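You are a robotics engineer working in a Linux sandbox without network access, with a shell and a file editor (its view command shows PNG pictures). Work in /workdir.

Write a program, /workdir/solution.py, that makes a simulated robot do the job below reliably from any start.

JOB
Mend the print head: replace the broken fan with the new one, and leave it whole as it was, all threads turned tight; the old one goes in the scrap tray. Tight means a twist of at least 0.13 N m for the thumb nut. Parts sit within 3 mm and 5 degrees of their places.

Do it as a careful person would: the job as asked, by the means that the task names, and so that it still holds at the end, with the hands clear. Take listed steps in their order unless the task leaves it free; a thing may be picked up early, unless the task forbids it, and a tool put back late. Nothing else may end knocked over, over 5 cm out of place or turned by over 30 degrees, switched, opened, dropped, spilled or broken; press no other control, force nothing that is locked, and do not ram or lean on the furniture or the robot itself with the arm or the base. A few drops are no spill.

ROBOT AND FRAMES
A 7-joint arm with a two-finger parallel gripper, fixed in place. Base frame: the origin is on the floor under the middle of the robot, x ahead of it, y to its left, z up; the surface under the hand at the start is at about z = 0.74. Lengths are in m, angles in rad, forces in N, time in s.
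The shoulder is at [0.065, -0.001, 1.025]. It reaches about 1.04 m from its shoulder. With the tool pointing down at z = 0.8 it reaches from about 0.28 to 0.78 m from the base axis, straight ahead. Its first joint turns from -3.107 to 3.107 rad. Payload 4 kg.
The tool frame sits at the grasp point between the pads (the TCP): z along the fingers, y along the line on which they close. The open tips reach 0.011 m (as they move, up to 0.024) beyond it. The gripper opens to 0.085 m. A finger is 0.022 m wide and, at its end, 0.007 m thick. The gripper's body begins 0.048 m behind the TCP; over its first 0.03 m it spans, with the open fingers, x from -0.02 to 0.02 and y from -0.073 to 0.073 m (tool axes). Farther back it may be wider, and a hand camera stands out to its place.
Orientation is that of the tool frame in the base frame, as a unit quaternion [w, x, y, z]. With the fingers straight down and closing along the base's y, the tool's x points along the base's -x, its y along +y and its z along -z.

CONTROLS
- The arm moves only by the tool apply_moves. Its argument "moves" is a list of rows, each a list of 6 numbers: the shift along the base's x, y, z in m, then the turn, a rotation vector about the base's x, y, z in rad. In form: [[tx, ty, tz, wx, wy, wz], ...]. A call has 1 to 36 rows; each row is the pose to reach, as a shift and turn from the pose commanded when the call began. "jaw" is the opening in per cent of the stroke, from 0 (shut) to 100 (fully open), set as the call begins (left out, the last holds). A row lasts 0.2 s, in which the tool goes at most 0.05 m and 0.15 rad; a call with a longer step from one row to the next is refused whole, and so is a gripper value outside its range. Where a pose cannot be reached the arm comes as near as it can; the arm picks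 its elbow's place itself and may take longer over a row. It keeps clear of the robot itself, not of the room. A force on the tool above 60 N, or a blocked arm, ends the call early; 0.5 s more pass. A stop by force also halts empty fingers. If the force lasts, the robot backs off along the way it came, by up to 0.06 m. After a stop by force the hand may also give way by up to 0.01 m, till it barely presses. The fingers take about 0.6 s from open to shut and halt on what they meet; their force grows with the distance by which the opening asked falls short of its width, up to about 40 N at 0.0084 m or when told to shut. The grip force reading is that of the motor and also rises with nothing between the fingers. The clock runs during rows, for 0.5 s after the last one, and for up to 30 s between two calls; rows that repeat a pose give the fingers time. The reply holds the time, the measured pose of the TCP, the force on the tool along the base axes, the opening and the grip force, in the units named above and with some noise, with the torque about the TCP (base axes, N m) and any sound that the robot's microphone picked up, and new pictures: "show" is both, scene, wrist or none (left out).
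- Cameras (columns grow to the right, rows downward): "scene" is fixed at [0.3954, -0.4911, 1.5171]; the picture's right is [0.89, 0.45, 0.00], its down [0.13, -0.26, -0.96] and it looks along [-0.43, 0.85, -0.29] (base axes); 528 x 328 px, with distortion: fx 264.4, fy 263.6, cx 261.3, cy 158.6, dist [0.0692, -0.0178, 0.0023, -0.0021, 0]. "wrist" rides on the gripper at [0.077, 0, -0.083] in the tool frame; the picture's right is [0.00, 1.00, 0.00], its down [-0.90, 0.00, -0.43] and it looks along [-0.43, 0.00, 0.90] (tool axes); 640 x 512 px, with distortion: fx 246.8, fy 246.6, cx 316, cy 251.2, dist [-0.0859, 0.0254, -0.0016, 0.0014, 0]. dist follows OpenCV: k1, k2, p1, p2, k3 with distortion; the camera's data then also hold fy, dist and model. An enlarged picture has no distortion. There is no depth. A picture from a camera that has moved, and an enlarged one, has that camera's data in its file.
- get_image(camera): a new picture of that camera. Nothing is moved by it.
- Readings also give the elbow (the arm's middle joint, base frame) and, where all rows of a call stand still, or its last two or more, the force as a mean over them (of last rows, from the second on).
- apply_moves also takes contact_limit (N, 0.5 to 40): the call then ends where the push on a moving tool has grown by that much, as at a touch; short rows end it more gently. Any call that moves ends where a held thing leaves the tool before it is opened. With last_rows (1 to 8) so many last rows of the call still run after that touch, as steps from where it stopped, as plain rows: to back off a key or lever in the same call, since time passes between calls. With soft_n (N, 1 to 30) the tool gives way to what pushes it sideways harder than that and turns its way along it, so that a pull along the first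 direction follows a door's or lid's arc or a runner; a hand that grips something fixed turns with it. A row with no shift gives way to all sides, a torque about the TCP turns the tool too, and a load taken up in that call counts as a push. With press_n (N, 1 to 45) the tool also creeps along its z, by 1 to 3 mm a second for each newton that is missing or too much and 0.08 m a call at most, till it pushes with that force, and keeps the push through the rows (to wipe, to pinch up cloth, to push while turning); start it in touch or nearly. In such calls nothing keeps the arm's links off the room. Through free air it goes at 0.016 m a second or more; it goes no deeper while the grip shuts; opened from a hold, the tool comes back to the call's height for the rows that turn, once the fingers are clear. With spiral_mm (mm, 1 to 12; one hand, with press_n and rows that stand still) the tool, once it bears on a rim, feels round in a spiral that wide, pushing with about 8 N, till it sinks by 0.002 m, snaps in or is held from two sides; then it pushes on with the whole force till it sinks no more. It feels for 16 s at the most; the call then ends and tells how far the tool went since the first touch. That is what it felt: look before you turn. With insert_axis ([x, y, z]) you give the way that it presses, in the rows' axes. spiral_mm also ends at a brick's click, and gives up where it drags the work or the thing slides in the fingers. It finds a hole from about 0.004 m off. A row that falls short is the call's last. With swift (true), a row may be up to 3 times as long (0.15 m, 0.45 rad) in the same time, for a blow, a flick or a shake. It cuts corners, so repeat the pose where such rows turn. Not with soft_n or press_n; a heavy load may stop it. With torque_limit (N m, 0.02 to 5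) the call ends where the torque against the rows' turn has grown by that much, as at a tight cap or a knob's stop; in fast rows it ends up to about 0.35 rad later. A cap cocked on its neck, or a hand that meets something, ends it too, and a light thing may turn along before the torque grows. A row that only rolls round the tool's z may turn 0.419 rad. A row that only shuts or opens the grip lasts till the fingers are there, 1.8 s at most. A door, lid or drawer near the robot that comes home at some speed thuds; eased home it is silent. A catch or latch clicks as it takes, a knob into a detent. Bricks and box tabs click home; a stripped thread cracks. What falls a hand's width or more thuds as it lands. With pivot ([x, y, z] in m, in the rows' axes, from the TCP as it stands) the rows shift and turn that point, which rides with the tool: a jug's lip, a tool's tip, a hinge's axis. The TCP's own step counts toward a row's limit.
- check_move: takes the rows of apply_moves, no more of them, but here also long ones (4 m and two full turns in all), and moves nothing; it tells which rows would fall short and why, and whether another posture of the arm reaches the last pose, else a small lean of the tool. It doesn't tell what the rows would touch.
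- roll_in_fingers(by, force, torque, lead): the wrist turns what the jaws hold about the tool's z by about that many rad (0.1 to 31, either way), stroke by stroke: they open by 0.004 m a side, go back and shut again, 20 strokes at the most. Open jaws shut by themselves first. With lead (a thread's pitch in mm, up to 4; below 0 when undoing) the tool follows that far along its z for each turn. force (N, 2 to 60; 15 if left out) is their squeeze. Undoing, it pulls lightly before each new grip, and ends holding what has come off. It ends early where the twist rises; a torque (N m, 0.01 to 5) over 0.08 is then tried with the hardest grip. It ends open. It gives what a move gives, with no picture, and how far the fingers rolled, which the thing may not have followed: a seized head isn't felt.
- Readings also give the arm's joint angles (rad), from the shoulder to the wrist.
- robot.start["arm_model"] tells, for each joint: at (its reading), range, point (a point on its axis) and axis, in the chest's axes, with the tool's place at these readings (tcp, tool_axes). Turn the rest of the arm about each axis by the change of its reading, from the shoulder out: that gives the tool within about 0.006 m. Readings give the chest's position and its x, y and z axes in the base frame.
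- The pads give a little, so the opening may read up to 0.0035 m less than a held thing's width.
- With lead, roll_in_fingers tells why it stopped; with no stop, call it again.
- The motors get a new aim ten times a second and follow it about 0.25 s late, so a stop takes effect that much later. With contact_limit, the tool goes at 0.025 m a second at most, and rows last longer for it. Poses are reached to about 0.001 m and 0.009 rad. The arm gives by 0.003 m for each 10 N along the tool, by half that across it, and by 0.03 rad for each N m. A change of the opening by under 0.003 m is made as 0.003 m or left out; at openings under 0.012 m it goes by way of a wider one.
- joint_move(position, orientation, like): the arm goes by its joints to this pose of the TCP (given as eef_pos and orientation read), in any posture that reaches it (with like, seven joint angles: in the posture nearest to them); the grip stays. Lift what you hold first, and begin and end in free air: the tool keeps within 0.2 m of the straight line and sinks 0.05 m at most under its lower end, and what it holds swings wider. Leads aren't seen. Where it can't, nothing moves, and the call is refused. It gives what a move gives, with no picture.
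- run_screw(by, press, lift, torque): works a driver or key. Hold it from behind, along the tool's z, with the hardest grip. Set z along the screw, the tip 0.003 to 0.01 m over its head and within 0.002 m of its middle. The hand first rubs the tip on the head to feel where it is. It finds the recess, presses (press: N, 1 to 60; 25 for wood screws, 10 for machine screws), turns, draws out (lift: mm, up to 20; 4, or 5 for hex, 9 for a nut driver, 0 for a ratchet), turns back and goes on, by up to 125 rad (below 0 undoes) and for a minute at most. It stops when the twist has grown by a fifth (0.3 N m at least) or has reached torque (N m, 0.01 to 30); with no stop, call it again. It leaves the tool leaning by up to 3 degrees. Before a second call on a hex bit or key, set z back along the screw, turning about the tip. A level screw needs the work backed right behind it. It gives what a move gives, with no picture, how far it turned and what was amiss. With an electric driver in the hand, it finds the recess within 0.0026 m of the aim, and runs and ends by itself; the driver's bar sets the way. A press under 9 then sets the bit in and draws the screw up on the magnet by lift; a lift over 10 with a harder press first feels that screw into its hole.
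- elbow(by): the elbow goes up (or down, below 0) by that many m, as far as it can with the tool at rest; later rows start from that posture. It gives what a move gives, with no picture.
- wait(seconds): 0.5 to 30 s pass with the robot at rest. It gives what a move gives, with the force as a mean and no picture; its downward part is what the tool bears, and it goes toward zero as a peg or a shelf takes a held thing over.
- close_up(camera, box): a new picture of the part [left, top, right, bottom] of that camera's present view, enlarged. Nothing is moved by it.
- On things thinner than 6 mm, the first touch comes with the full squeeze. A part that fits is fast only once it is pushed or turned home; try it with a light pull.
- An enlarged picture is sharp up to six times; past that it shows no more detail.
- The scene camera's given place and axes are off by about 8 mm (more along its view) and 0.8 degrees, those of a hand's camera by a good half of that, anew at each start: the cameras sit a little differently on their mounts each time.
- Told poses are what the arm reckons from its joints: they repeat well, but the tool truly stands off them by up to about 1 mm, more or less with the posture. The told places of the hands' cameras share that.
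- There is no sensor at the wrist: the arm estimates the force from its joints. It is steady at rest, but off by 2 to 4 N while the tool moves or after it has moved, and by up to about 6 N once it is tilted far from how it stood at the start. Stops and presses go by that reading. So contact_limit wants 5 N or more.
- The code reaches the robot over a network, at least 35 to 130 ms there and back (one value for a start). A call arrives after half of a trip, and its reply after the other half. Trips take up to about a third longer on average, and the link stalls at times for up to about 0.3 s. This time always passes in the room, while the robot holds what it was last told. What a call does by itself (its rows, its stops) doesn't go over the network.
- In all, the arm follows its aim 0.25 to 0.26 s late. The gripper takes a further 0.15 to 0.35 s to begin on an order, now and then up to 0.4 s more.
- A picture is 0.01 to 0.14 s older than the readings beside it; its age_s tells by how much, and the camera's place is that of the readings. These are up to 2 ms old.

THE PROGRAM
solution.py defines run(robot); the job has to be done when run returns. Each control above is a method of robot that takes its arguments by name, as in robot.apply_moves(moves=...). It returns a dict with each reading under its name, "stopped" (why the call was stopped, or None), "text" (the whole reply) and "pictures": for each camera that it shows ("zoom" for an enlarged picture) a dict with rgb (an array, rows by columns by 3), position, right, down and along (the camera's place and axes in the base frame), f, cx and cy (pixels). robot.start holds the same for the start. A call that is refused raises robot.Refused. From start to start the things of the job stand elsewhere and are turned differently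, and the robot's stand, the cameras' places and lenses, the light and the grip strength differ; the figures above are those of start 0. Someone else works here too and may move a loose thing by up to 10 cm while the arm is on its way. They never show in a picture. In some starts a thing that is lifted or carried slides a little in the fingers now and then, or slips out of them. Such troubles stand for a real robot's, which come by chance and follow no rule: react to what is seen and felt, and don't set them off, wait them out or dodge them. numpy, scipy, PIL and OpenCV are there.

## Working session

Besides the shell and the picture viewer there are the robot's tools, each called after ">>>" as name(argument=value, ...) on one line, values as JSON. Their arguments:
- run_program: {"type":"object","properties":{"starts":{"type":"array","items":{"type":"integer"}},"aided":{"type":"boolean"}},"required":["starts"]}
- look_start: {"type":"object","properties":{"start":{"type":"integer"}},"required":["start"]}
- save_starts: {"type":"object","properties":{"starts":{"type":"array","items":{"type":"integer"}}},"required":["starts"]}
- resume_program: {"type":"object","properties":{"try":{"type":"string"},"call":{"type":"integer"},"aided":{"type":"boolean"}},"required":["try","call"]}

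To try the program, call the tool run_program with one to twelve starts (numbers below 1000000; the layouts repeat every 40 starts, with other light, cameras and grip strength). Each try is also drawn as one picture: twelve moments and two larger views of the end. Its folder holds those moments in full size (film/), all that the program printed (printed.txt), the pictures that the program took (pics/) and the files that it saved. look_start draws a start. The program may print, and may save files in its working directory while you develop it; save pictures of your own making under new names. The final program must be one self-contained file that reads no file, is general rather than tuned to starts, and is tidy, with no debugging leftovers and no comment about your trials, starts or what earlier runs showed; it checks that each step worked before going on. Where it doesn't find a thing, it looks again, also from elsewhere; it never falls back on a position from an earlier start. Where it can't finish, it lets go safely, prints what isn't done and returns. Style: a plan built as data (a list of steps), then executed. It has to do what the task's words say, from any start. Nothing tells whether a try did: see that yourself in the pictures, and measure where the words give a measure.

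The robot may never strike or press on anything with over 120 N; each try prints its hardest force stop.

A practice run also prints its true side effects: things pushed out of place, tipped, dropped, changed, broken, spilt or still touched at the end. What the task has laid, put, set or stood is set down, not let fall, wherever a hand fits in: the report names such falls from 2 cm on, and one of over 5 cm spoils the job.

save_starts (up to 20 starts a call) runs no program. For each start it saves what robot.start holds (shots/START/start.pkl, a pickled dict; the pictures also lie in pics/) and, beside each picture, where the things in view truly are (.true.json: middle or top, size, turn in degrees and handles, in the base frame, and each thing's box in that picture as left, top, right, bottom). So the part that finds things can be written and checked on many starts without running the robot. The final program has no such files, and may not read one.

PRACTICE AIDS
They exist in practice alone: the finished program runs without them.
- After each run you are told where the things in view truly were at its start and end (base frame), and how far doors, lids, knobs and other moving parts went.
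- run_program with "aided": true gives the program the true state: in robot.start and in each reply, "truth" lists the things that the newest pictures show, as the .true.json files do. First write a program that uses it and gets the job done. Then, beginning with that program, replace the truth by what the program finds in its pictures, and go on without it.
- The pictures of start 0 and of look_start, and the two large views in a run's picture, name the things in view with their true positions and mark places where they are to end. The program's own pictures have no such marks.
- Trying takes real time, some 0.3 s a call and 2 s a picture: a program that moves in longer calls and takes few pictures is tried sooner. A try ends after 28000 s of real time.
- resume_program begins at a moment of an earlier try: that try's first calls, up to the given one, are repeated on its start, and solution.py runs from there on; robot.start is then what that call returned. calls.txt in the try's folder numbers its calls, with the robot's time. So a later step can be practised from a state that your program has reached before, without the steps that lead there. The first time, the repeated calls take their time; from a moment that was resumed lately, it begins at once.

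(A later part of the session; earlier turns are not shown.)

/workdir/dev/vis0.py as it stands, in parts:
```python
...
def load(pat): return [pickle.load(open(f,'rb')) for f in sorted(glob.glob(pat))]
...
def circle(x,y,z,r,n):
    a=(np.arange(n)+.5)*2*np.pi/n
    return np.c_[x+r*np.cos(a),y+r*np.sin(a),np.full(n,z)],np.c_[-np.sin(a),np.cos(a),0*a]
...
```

```bash
cd /workdir; cat dev/t2.py; sed -n '/^def run/,$p' runs/010_start0/solution.py; ls runs/010_start0; cat dev/mont.py
```

```text
import sys; sys.path.insert(0,'dev')
from vis0 import *
np.set_printoptions(precision=2,suppress=True,linewidth=150)
vs=[View(p) for p in load('runs/010_start0/*_cal.pkl')]
H=np.array([0.41012,0.35355,0.74]); Rh=rot(UP*np.radians(-45))
P,T,C=edges((rect(-25.2,25.2,-25.2,25.2,63,5,12),TEAL),(circle(-20,20,63,2.5,12),-TEAL),(circle(20,-20,63,2.5,12),-TEAL))
P=H+P@Rh.T; T=T@Rh.T
obs=[]
for v in vs:
    S,sc=shift_search(v,P,T,C,30); print(S,sc); obs.append(v.project(P)+S)
def r0(m):
    for v in vs: v.set(m*1e-3)
    return np.concatenate([(v.project(P)-o).ravel() for v,o in zip(vs,obs)]+[m/5])
m=least_squares(r0,np.zeros(6)).x; print(m)
for reach in (6,4,3,3):
    r0(m); M=[match(v,P,T,C,reach) for v in vs]
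    def r1(m):
        for v in vs: v.set(m*1e-3)
        return np.concatenate([((v.project(P)-q)*n).sum(1)*w for v,(q,n,w) in zip(vs,M)]+[m/50])
    s=least_squares(r1,m,loss='cauchy',f_scale=0.7); m=s.x; print(m,np.median(abs(s.fun[s.fun!=0])))
r1(m); np.save('dev/m0.npy',m*1e-3)
ims=[]
def grid(im,half,res):
    im=im[:,:,::-1].copy()
    for g in range(-100,101,10):
        k=int((g*1e-3+half)/res); n=len(im)
        cv2.line(im,(k,0),(k,8),(0,0,0),1); cv2.putText(im,str(g),(k-10,20),0,0.35,(255,0,0),1)
        cv2.line(im,(0,n-k),(8,n-k),(0,0,0),1); cv2.putText(im,str(g),(10,n-k+4),0,0.35,(255,0,0),1)
    return im
# plane sweep: heights of board, plate, motor
for name,(x,y,half) in dict(board=(0,-62,0.012),plate=(-30,60,0.008),plate2=(30,-30,0.006),motor=(0,55,0.015),screw=(62,-60,0.008)).items():
    best=[]
    for z in np.arange(0,70,0.5):
        o=H+Rh@[x*1e-3,y*1e-3,z*1e-3]; L=[]
        for v in vs:
            uv=v.project(o)
            if (uv>40).all() and (uv<[600,472]).all():
                a=cv2.cvtColor(v.ortho(Rh,o,half,0.0003),cv2.COLOR_RGB2GRAY).astype(float); a-=a.mean(); L.append(a/np.linalg.norm(a))
        if len(L)>2: best.append(((np.linalg.norm(np.mean(L,0))**2*len(L)-1)/(len(L)-1),z,len(L)))
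    print(name,sorted(best)[-2:])
mont([grid(vs[0].ortho(Rh,H+UP*0.012,0.11,0.00025),0.11,0.00025),grid(vs[7].ortho(Rh,H+UP*0.018,0.11,0.00025),0.11,0.00025)],2)
def run(robot):
    a=Arm(robot); print(a.h,a.t)
    H,yaw=thing(robot.start,'fan guard'); H=np.array([0.41012,0.35355,0.74])
    Rh=rot(UP*yaw); h0=a.near(yaw-np.pi/2,H,np.pi)
    studs=[H+Rh@[-.02,-.02,0],H+Rh@[.02,.02,0]]
    parks=[H+Rh@[-.13,0.03,0],H+Rh@[-.13,0.09,0],H+Rh@[-.20,0.06,0]]
    SAFE=0.88
    a.go(at(a.p,1.1)); a.go(at(H+Rh@[-0.2,-0.05,0],1.1),h0+1.5); a.shot('survey')
    def views(tag,specs):
        for dh,off,z,t in specs:
            h=h0+dh; f=np.array([np.cos(h),np.sin(h),0]); l=np.cross(UP,f)
            a.go(at(H+f*off[0]+l*off[1],z),h,t=l*t,hold=2); a.zoom_at(tag,at(H,0.785),0.07)
    views('cal',[(1.57,(0,0),0.90,0),(0.785,(0.05,0),0.86,0),(0,(0,0),0.86,0),(0,(0.03,0.05),0.93,0),(0,(0.03,-0.05),0.88,0),(-0.785,(0,0),0.86,0.3),(-1.57,(0.0,0),0.88,-0.3),(-1.57,(0.06,0),0.88,0)])
    hA=h0; hB=h0-np.pi/2
    for i,S in enumerate(studs):
        a.go(at(S,SAFE),hB,jaw=31); a.settle(at(S,0.85),hB); a.zoom_at('overnut',at(H,0.8),0.05)
        a.go(at(S,0.8295),hB,step=0.005,contact_limit=8)
        z=0.8295
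        for k in range(34):
            z0=a.pos()[2]
            rows=[[0]*6]+[[0,0,0.0002*j/4,0,0,np.pi/8*j] for j in (1,2,3,4)]+[[0,0,0.0022,0,0,np.pi/2]]
            r=robot.apply_moves(moves=rows,jaw=0); a.last=r
            rise=r['eef_pos'][2]-z0
            print(k,round(rise*1e3,1),sh(r))
            if rise>0.0012: break
            rows=[[0,0,-0.002,0,0,0]]+[[0,0,-0.002,0,0,-np.pi/8*j] for j in (1,2,3,4)]
            r=robot.apply_moves(moves=rows,jaw=31); a.last=r
        a.sync()
        a.go(at(S,0.86),step=0.005); a.zoom_at('nutheld',a.pos()-UP*0.03,0.045)
        a.go(at(S,SAFE)); a.go(at(parks[i],SAFE),h0); a.go(at(parks[i],0.79),h0); a.zoom_at('nutheldmat',a.pos()-UP*0.02,0.03)
        a.go(at(parks[i],0.76),h0,step=0.003,contact_limit=5); a.jaw(0.03); a.zoom_at('nutdown',at(parks[i],0.75),0.03); a.go(at(parks[i],SAFE),h0)
    views('nonuts',[(0,(0,0),0.86,0),(0.785,(0,0),0.85,0)])
    hg=h0+0.785
    a.go(at(H,0.86),hg,jaw=28); a.settle(at(H,0.845),hg); a.go(at(H,0.8285),hg,step=0.005,contact_limit=8); a.jaw(0)
    a.go(at(H,0.85),hg,step=0.004,contact_limit=10); a.zoom_at('guardheld',a.pos()-UP*0.03,0.05)
    P=parks[2]
    a.go(at(H,SAFE),hg); a.go(at(P,SAFE),hg); a.go(at(P,0.79),hg); a.zoom_at('guardheldmat',a.pos()-UP*0.025,0.045)
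    a.go(at(P,0.76),hg,step=0.003,contact_limit=5); a.jaw(0.026); a.go(at(P,SAFE),hg); a.shot('parked')
    a.go(at(H,SAFE),h0)
    views('noguard',[(0,(0,0),0.85,0),(0.785,(0.03,0),0.86,0)])
    a.go(at(H,0.86),h0,jaw=75); a.settle(at(H,0.835),h0); a.go(at(H,0.8075),h0,step=0.005,contact_limit=8); a.jaw(0)
    a.go(at(H,0.845),h0,step=0.004,contact_limit=15); a.zoom_at('oldheld',a.pos()-UP*0.02,0.05)
    a.go(at(H,SAFE),h0)
    T,ty=thing(robot.start,'scrap tray'); ht=a.near(ty+np.pi/2,T,np.pi)
    a.go(at(T,SAFE),ht); s=a.shot('tray'); T,ty=thing(s,'scrap tray')
    a.go(at(T,0.80),ht); a.shot('tray2'); a.go(at(T,0.76),ht,step=0.003,contact_limit=5); a.jaw(0.06); a.go(at(T,SAFE),ht); a.shot('tray3')
    a.go(at(H,SAFE),h0)
    views('bare',[(0,(0,0),0.85,0),(0.785,(0.03,0),0.86,0),(-1.57,(0,0),0.86,-0.3)])
    a.go(at(H,SAFE),h0)
    F,fy=thing(robot.start,'new fan'); hf=a.near(fy,F,np.pi/2)
    a.go(at(F,SAFE),hf,jaw=80); s=a.shot('fan'); F,fy=thing(s,'new fan')
    a.go(at(F,0.81),hf); a.zoom_at('fanover',at(F,0.755),0.045)
    a.go(at(F,0.7635),hf,step=0.005,contact_limit=8); a.jaw(0); a.go(at(F,0.79),hf,step=0.01); a.zoom_at('fanheldmat',a.pos()-UP*0.015,0.045)
    a.go(at(F,SAFE),hf); a.go(at(H,SAFE),h0); a.settle(at(H,0.85),h0); a.zoom_at('fanheld',a.pos()-UP*0.025,0.06)
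    a.settle(at(H,0.838),h0); a.zoom_at('fanheld',a.pos()-UP*0.025,0.06)
    a.go(at(H,0.80),h0,step=0.002,contact_limit=10); a.zoom_at('fanin',at(H,0.8),0.05)
001_survey.pkl
002_cal.pkl
003_cal.pkl
004_cal.pkl
005_cal.pkl
006_cal.pkl
007_cal.pkl
008_cal.pkl
009_cal.pkl
010_overnut.pkl
011_nutheld.pkl
012_nutheldmat.pkl
013_nutdown.pkl
014_overnut.pkl
015_nutheld.pkl
016_nutheldmat.pkl
017_nutdown.pkl
018_nonuts.pkl
019_nonuts.pkl
020_guardheld.pkl
021_guardheldmat.pkl
022_parked.pkl
023_noguard.pkl
024_noguard.pkl
025_oldheld.pkl
026_tray.pkl
027_tray2.pkl
028_tray3.pkl
029_bare.pkl
030_bare.pkl
031_bare.pkl
032_fan.pkl
033_fanover.pkl
034_fanheldmat.pkl
035_fanheld.pkl
036_fanheld.pkl
037_fanin.pkl
calls.txt
film
film.png
pics
printed.txt
solution.py
import sys,cv2,numpy as np,pickle,os
# usage: mont.py out cols scale files...
out,cols,sc=sys.argv[1],int(sys.argv[2]),float(sys.argv[3])
ims=[]
for f in sys.argv[4:]:
    flip=f.endswith('!'); f=f.rstrip('!')
    if f.endswith('.pkl'):
        d=pickle.load(open(f,'rb'))
        p=d['pictures'] if 'pictures' in d else {'x':d}
        im=cv2.cvtColor(list(p.values())[0]['rgb'],cv2.COLOR_RGB2BGR)
    else: im=cv2.imread(f)
    if flip: im=im[::-1,::-1].copy()
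    im=cv2.resize(im,(int(640*sc),int(512*sc)),interpolation=cv2.INTER_AREA)
    cv2.putText(im,os.path.basename(f)[:-4],(4,16),0,0.5,(0,255,255),1)
    ims.append(im)
while len(ims)%cols: ims.append(np.zeros_like(ims[0]))
cv2.imwrite(out,np.vstack([np.hstack(ims[i:i+cols]) for i in range(0,len(ims),cols)]))
```

```bash
cd /workdir; python3 dev/mont.py pics/a.png 3 0.8 runs/010_start0/00[2-9]_cal.pkl runs/010_start0/001_survey.pkl; python3 dev/mont.py pics/b.png 3 0.8 runs/010_start0/01[0-8]*.pkl; python3 dev/mont.py pics/c.png 3 0.8 runs/010_start0/02[0-8]*.pkl; python3 dev/mont.py pics/d.png 3 0.8 runs/010_start0/029*.pkl runs/010_start0/03*.pkl
```

```text
(no output)
```

View /workdir/pics/a.png

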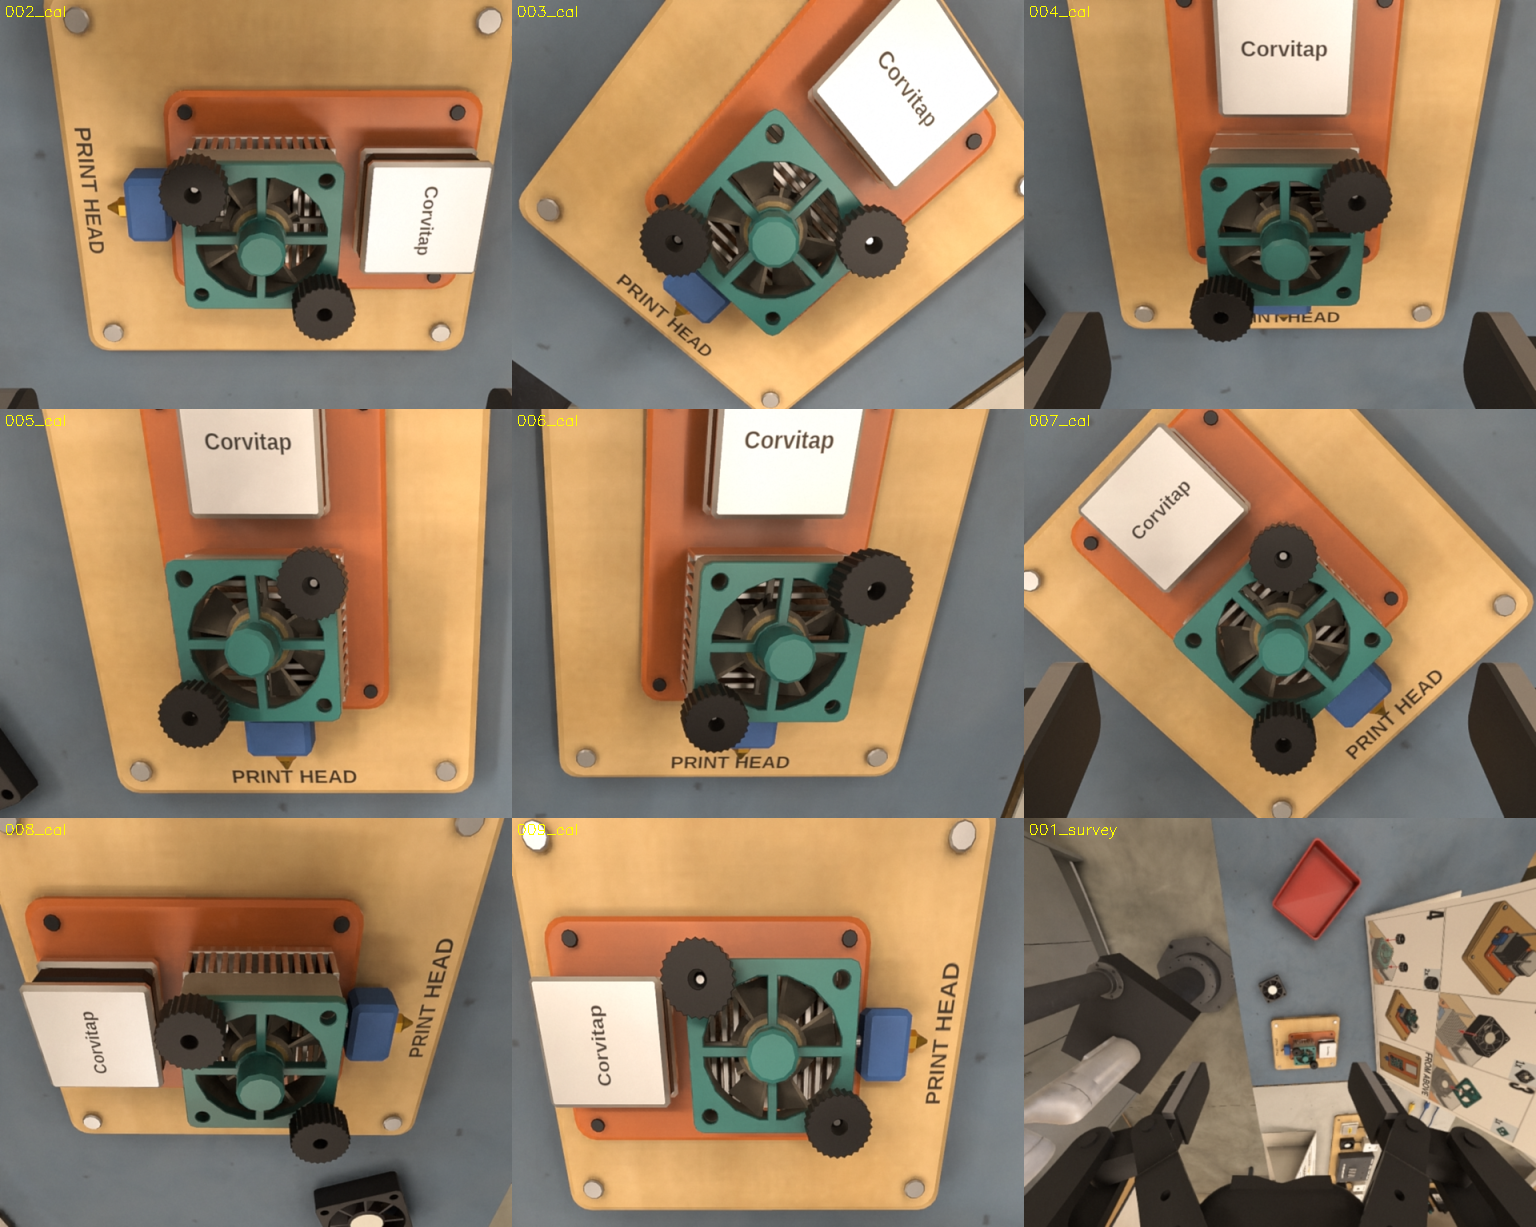

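View /workdir/pics/b.png

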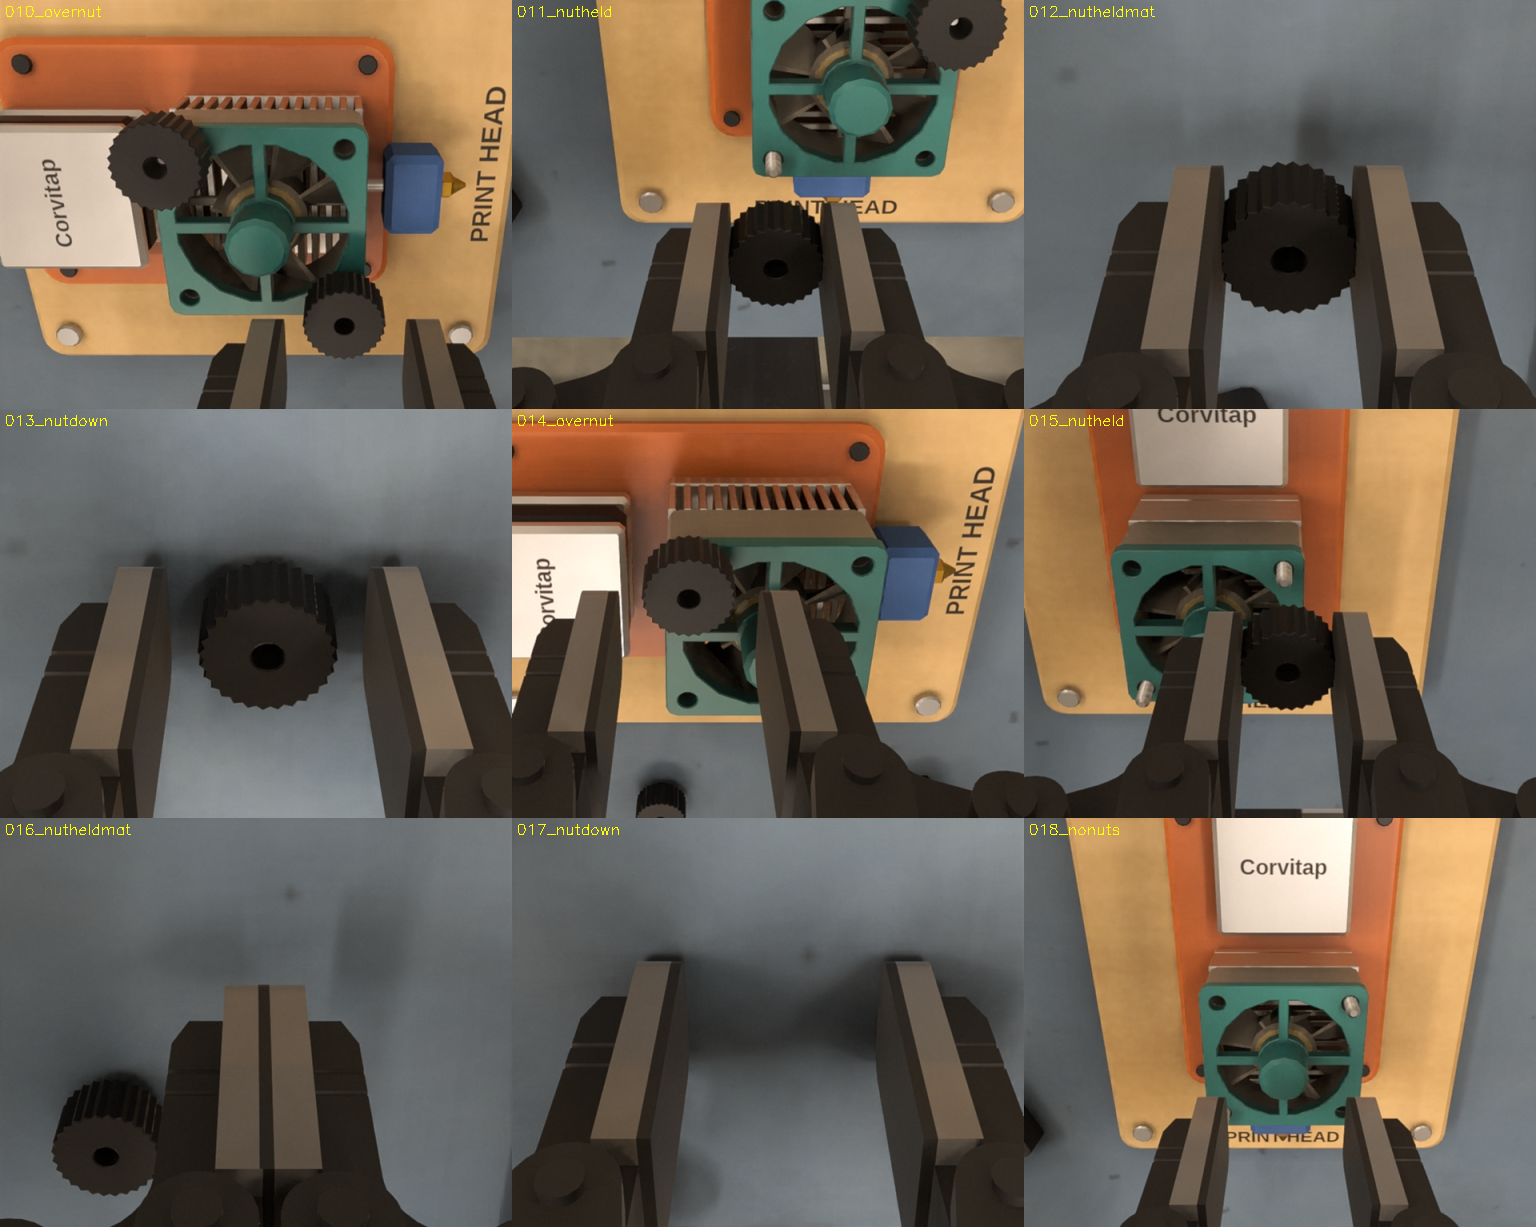

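View /workdir/pics/c.png

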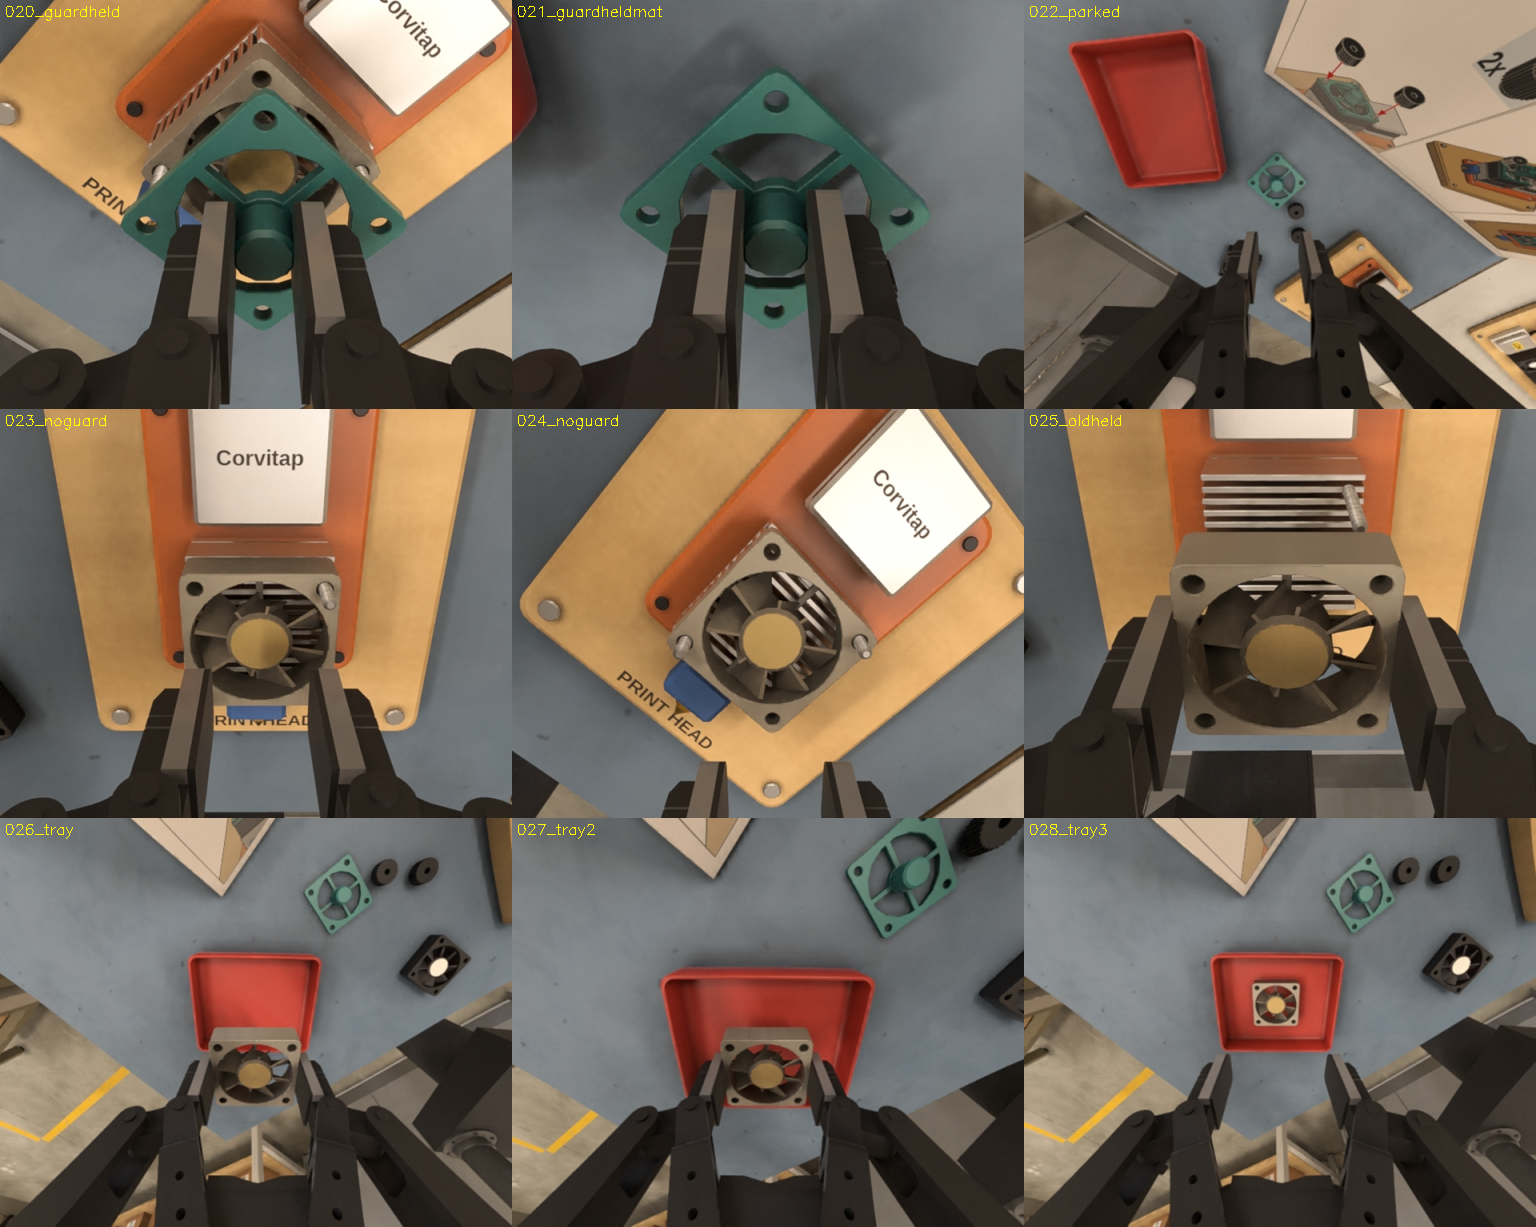

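View /workdir/pics/d.png

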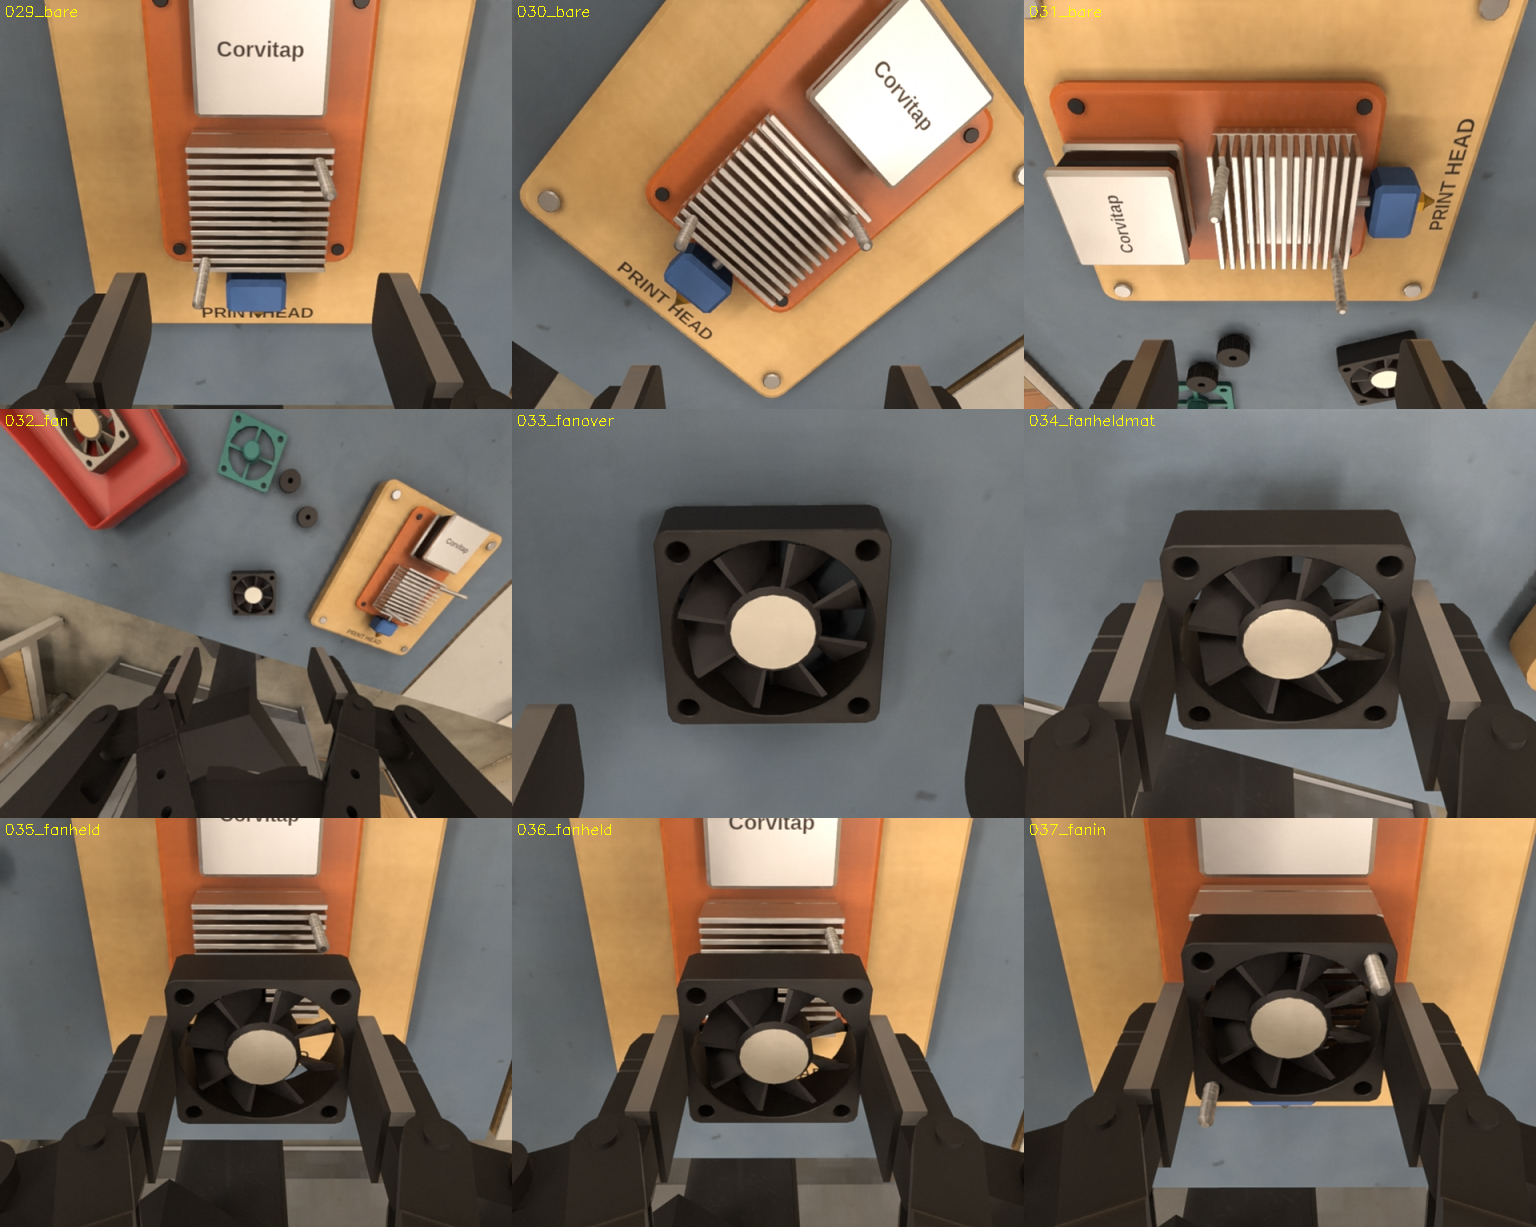

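```bash
cd /workdir; python3 - <<'E'
import json,glob,collections,numpy as np
S=collections.defaultdict(set)
for i in range(40):
    for f in glob.glob(f'shots/{i}/pics/*.true.json'):
        d=json.load(open(f))
        L=d if isinstance(d,list) else d.get('things',d)
        for t in L:
            S[t['name']].add(tuple(t.get('size',[])))
for k,v in S.items(): print(k,v)
print(json.dumps(d)[:1500])
E
python3 dev/mont.py pics/a.png 5 0.5 $(for i in 1 2 3 4 5 6 7 8 9 10 11 12 13 14 15 16 17 18 19 20; do ls shots/$i/pics/*wrist.png; done)
```

```text
new fan {(0.05, 0.05, 0.015)}
fan guard {(0.051, 0.051, 0.016)}
thumb nut {(0.02, 0.019, 0.013)}
broken fan {(0.05, 0.05, 0.015)}
scrap tray {(0.116, 0.096), (0.13, 0.11, 0.028)}
print head leaflet {(0.42, 0.193, 0.265)}
{"time_s": 0.0, "things": [{"name": "new fan", "centre": [0.304, 0.533, 0.747], "size": [0.05, 0.05, 0.015], "yaw": 175.0, "tilt": 0, "foot_top_z": [0.74, 0.755], "box": [399, 184, 415, 196]}, {"name": "fan guard", "centre": [0.445, 0.389, 0.807], "size": [0.051, 0.051, 0.016], "yaw": -45.0, "tilt": 0, "foot_top_z": [0.799, 0.815], "box": [446, 206, 473, 220]}, {"name": "thumb nut", "centre": [0.417, 0.389, 0.809], "size": [0.02, 0.019, 0.013], "yaw": -45.0, "tilt": 0, "foot_top_z": [0.803, 0.816], "box": [446, 204, 454, 210]}, {"name": "thumb nut", "centre": [0.474, 0.389, 0.809], "size": [0.02, 0.019, 0.013], "yaw": -45.0, "tilt": 0, "foot_top_z": [0.803, 0.816], "box": [468, 209, 477, 216]}, {"name": "broken fan", "centre": [0.445, 0.389, 0.791], "size": [0.05, 0.05, 0.015], "yaw": -45.0, "tilt": 0, "foot_top_z": [0.784, 0.799], "box": [445, 208, 472, 223]}, {"name": "scrap tray", "top": [0.142, 0.65, 0.744], "size": [0.116, 0.096], "yaw": -2.0}]}
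```

View /workdir/pics/a.png

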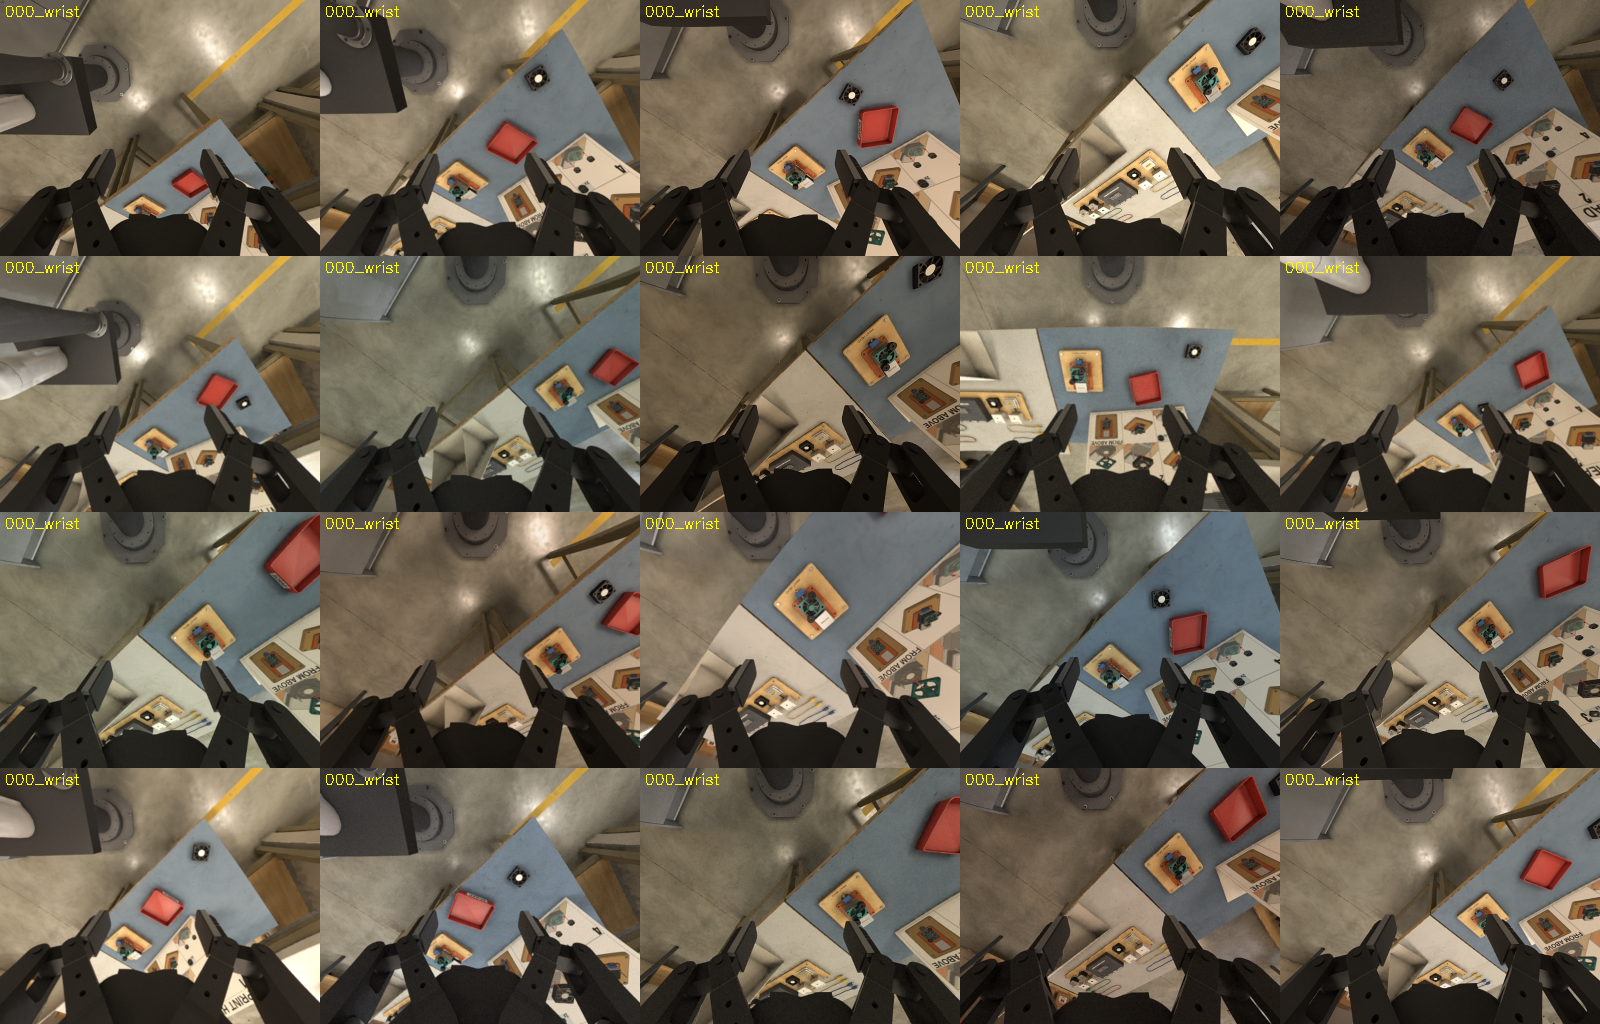

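```bash
cd /workdir; cat > dev/vis1.py <<'E'
import numpy as np, cv2, pickle, glob
from scipy.spatial.transform import Rotation as Rot
from scipy.optimize import least_squares
np.set_printoptions(precision=2,suppress=True,linewidth=170)
UP=np.array([0,0,1.]); MM=1e-3
def rot(v): return cv2.Rodrigues(np.asarray(v,float))[0]
def quat_R(q): return Rot.from_quat([q[1], q[2], q[3], q[0]]).as_matrix()
def load(pat): return [pickle.load(open(f,'rb')) for f in sorted(glob.glob(pat))]
class Pose:
    def __init__(s,p,R=np.eye(3)): s.p=np.array(p,float); s.R=R
    def __call__(s,P): return np.asarray(P)@s.R.T+s.p
    def local(s,P): return (np.asarray(P)-s.p)@s.R
    def __mul__(s,o): return Pose(s(o.p),s.R@o.R)
    def inv(s): return Pose(-s.p@s.R,s.R.T)
    def moved(s,d): return s*Pose(d[:3],rot(d[3:]))
class View:
    def __init__(s,pic,mount=np.zeros(6)):
        s.pic=pic; s.rgb=pic['rgb']
        u,_,vt=np.linalg.svd(np.c_[pic['right'],pic['down'],pic['along']]); s.told=Pose(pic['position'],u@vt)
        s.f=np.array([pic['f'],pic.get('fy',pic['f'])]); s.c=np.array([pic['cx'],pic['cy']]); s.dist=np.array(pic.get('dist',np.zeros(5)),float)
        s.log=cv2.GaussianBlur(np.log(s.rgb.astype(np.float32)+12),(0,0),0.8)
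        s.cam=s.told.moved(mount)
    def project(s,P):
        Q=s.cam.local(P); z=np.maximum(Q[...,2],1e-3); x=Q[...,0]/z; y=Q[...,1]/z
        k1,k2,p1,p2,k3=s.dist; r2=x*x+y*y; c=1+r2*(k1+r2*(k2+r2*k3))
        return np.stack([x*c+2*p1*x*y+p2*(r2+2*x*x),y*c+p1*(r2+2*y*y)+2*p2*x*y],-1)*s.f+s.c
    def ortho(s,pose,half,res):
        g=np.arange(-half,half,res)+res/2; X,Y=np.meshgrid(g,-g)
        uv=s.project(pose(np.stack([X,Y,0*X],-1))).astype(np.float32)
        return cv2.remap(s.rgb,uv[...,0],uv[...,1],cv2.INTER_CUBIC)
TEAL=np.array([-1,1,0.])*.7; DARK=-np.ones(3)/2; LIGHT=-DARK; ORANGE=np.array([1,-1,0.])*1.; WOOD=np.array([1,0,-1.])*.7
def ring(x,y,r,top,foot,cue,n=12):
    a=(np.arange(n)+.5)*2*np.pi/n; c,s=np.cos(a),np.sin(a)
    return np.c_[x+r*c,y+r*s,np.full(n,top),np.full(n,foot),c,s,np.tile(cue,(n,1))]
def block(x0,x1,y0,y1,top,foot,cue,cut=5,n=12):
    k=(np.arange(n)+.5)/n; xs=x0+cut+k*(x1-x0-2*cut); ys=y0+cut+k*(y1-y0-2*cut); o=np.ones(n)
    return np.vstack([np.c_[x*o,y*o,top*o,foot*o,nx*o,ny*o,np.tile(cue,(n,1))] for x,y,nx,ny in ((xs,y0,0,-1),(xs,y1,0,1),(x0,ys,-1,0),(x1,ys,1,0))])
def hidden(eye,P,boxes):
    out=np.zeros(len(P),bool); d=eye-P; d=np.where(abs(d)<1e-9,1e-9,d)
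    for b in boxes:
        t0=(b[0::2]-P)/d; t1=(b[1::2]-P)/d
        a=np.minimum(t0,t1).max(1); c=np.maximum(t0,t1).min(1)
        out|=(a<c)&(a>0.004)&(a<1)
    return out
def outline(E,eye):
    """points (m) on the silhouette from eye (object frame), outward normals"""
    xy=E[:,:2]*MM; n=E[:,4:6]
    z=np.where(((eye[:2]-xy)*n).sum(1)>0,E[:,3],E[:,2])*MM
    return np.c_[xy,z],np.c_[n,0*z]
def image_normals(v,pose,P,N):
    uv=v.project(pose(P)); t=v.project(pose(P+np.cross(UP,N)*1e-4))-uv; t/=np.linalg.norm(t,axis=1,keepdims=True)+1e-12
    n=np.c_[t[:,1],-t[:,0]]; n*=np.sign(((v.project(pose(P+N*1e-4))-uv)*n).sum(1))[:,None]
    return uv,n,t
def sample(img,uv):
    s=uv.shape[:-1]; q=uv.reshape(-1,2).astype(np.float32); n=len(q); pad=(-n)%1024
    q=np.vstack([q,np.zeros((pad,2),np.float32)]).reshape(-1,1024,2)
    return cv2.remap(img,q[...,0],q[...,1],cv2.INTER_LINEAR,borderMode=cv2.BORDER_REPLICATE).reshape(-1,3)[:n].reshape(*s,3)
def match(v,pose,P,N,C,reach):
    uv,n,t=image_normals(v,pose,P,N); o=np.arange(-reach-2,reach+3.)
    q=uv[:,None,None]+o[None,:,None,None]*n[:,None,None]+np.array([-1.5,0,1.5])[None,None,:,None]*t[:,None,None]
    prof=np.einsum('nkc,nc->nk',sample(v.log,q).mean(2),C); g=prof[:,:-2]-prof[:,2:]; o=o[1:-1]
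    peak=(g[:,1:-1]>=g[:,2:])&(g[:,1:-1]>g[:,:-2])
    sc=np.where(peak,g[:,1:-1],0)*np.exp(-.5*(o[1:-1]/reach)**2); k=sc.argmax(1)+1; i=np.arange(len(P))
    a,b,c=g[i,k-1],g[i,k],g[i,k+1]; d=o[k]+np.clip(.5*(a-c)/np.minimum(a-2*b+c,-1e-6),-.5,.5)
    h,w=v.rgb.shape[:2]; ok=(sc.max(1)>0.04)&(uv>4).all(1)&(uv<[w-5,h-5]).all(1)
    return uv+n*d[:,None],n,ok*np.minimum(b,0.2)/0.2
def draw(v,P,W=None,col=(0,0,255),im=None):
    im=v.rgb[:,:,::-1].copy() if im is None else im
    for i,q in enumerate(v.project(P)):
        cv2.circle(im,tuple(np.int32(np.clip(q,-1e4,1e4)*16)),18,col if W is None or W[i]>0 else (255,255,0),-1,cv2.LINE_AA,4)
    return im
def mont(ims,cols,sc=1,out='pics/a.png'):
    ims=list(ims)
    while len(ims)%cols: ims.append(0*ims[0])
    cv2.imwrite(out,cv2.resize(np.vstack([np.hstack(ims[i:i+cols]) for i in range(0,len(ims),cols)]),None,fx=sc,fy=sc,interpolation=cv2.INTER_AREA))
E
cat > dev/t3.py <<'E'
import sys; sys.path.insert(0,'dev')
from vis1 import *
m0=np.load('dev/m0.npy')
vs=[View(p,m0) for p in load('runs/010_start0/*_cal.pkl')]
H=Pose([0.41012,0.35355,0.74],rot(UP*np.radians(-45)))
D=dict(gw=25.2,gt=62.8,gf=59.3,hr=2.5,bx=72,by0=-73,by1=89,bt=17,bf=0.5,sx=63,sy0=-63,sy1=79,sr=4.5,st=20,px=40,py0=-35,py1=81,pt=24,pf=18,kx=34,ky0=-28,ky1=72,kr=2.7,kt=25,mx=20,my0=38,my1=78,mt=48)
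def model(d):
    g=type('o',(),d)
    parts=[block(-g.gw,g.gw,-g.gw,g.gw,g.gt,g.gf,TEAL),ring(-20,20,g.hr,63,63,-TEAL),ring(20,-20,g.hr,63,63,-TEAL),
      block(-g.bx,g.bx,g.by0,g.by1,g.bt,g.bf,WOOD,10,16),
      *[ring(x,y,g.sr,g.st,g.st-1.5,-WOOD) for x in(-g.sx,g.sx) for y in (g.sy0,g.sy1)],
      block(-g.px,g.px,g.py0,g.py1,g.pt,g.pf,ORANGE,8,16),
      *[ring(x,y,g.kr,g.kt,g.kt-1,DARK) for x in(-g.kx,g.kx) for y in (g.ky0,g.ky1)],
      block(-g.mx,g.mx,g.my0,g.my1,g.mt,g.mt,LIGHT,4,10)]
    return np.vstack(parts),np.concatenate([np.full(len(p),i) for i,p in enumerate(parts)])
BOX=np.array([[-25,25,-25,25,20,62.5],[-21,21,37,79,20,47],[-11,11,-53,-30,20,44],[-30,-10,-30,-10,63.5,76],[10,30,10,30,63.5,76]])*MM
keys=list(D); x=np.r_[[D[k] for k in keys],m0*1e3,np.zeros(6*len(vs))]; x0=x.copy(); nk=len(keys)
def setv(x):
    for i,v in enumerate(vs): v.cam=v.told.moved(x[nk:nk+6]*MM).moved(x[nk+6+6*i:nk+12+6*i]*MM)
    return model(dict(zip(keys,x)))
for reach in (14,10,7,5,3,3):
    E,lab=setv(x); M=[]
    for v in vs:
        eye=H.local(v.cam.p); P,N=outline(E,eye); q,n,w=match(v,H,P,N,E[:,6:],reach); w=w*~hidden(eye,P,BOX); M.append((eye,q,n,w))
    def res(x):
        E,_=setv(x)
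        return np.concatenate([((v.project(H(outline(E,eye)[0]))-q)*n).sum(1)*w for v,(eye,q,n,w) in zip(vs,M)]+[(x[:nk]-x0[:nk])/20,x[nk+6:]/np.tile([.3,.3,.3,1,1,1],len(vs))])
    s=least_squares(res,x,loss='soft_l1' if reach>6 else 'cauchy',f_scale=0.7,max_nfev=15); x=s.x
    print(reach,np.median(abs(s.fun[s.fun!=0])),x[nk:nk+6])
print({k:round(float(a),1) for k,a in zip(keys,x)}); print(x[nk+6:].reshape(-1,6))
E,lab=setv(x); r=res(x)[:len(E)*len(vs)].reshape(len(vs),-1)
for l in range(lab.max()+1):
    a=r[:,lab==l]; print(l,(a!=0).sum(),np.median(abs(a[a!=0])).round(2))
mont([draw(v,H(outline(E,eye)[0]),w) for v,(eye,q,n,w) in list(zip(vs,M))[:8]][::2],2,1.2)
np.save('dev/m1.npy',x[nk:nk+6]*MM)
E
time python3 dev/t3.py
```

```text
14 0.30821329463379754 [-0.92 -3.06  0.12  3.02  3.64 -0.93]
10 0.240311339887698 [-0.94 -3.06  0.12  3.29  3.72 -0.87]
7 0.24018072224452514 [-0.91 -3.06  0.12  3.29  3.67 -0.87]
5 0.18150760173299277 [-0.82 -3.2   0.29  2.88  3.78 -0.81]
3 0.169218625600007 [-0.8  -3.24  0.56  3.1   3.8  -0.85]
3 0.16753271247740792 [-0.78 -3.32  0.63  2.94  3.72 -0.84]
{'gw': 25.4, 'gt': 63.0, 'gf': 60.1, 'hr': 2.0, 'bx': 75.3, 'by0': -75.0, 'by1': 90.2, 'bt': 15.7, 'bf': 0.5, 'sx': 62.9, 'sy0': -62.7, 'sy1': 77.9, 'sr': 3.9, 'st': 21.1, 'px': 39.9, 'py0': -34.9, 'py1': 79.9, 'pt': 22.8, 'pf': 20.8, 'kx': 32.9, 'ky0': -26.9, 'ky1': 69.9, 'kr': 2.7, 'kt': 25.9, 'mx': 21.1, 'my0': 37.5, 'my1': 77.2, 'mt': 45.7}
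[[-1.14  0.59  0.91  0.52  0.2   0.08]
 [-0.09  0.73  0.6   0.98 -0.7  -0.07]
 [ 0.36  0.07  0.37  0.09 -0.2  -0.26]
 [ 0.05  0.05 -0.08 -0.43 -0.34  0.02]
 [ 0.23 -0.06  0.2  -0.18  0.19 -0.13]
 [-0.   -1.06 -0.07 -0.91  0.28  0.12]
 [-0.53 -0.29 -0.1   0.62  0.06 -0.1 ]
 [-0.78 -1.39 -0.13 -0.37  0.15  0.43]]
0 291 0.2
1 87 0.43
2 79 0.63
3 330 0.1
4 91 0.2
5 43 0.14
6 85 0.16
7 27 0.19
8 222 0.09
9 38 0.16
10 40 0.1
11 56 0.14
12 56 0.16
13 272 0.39
real	0m9.147s
user	0m14.790s
sys	0m0.132s
```

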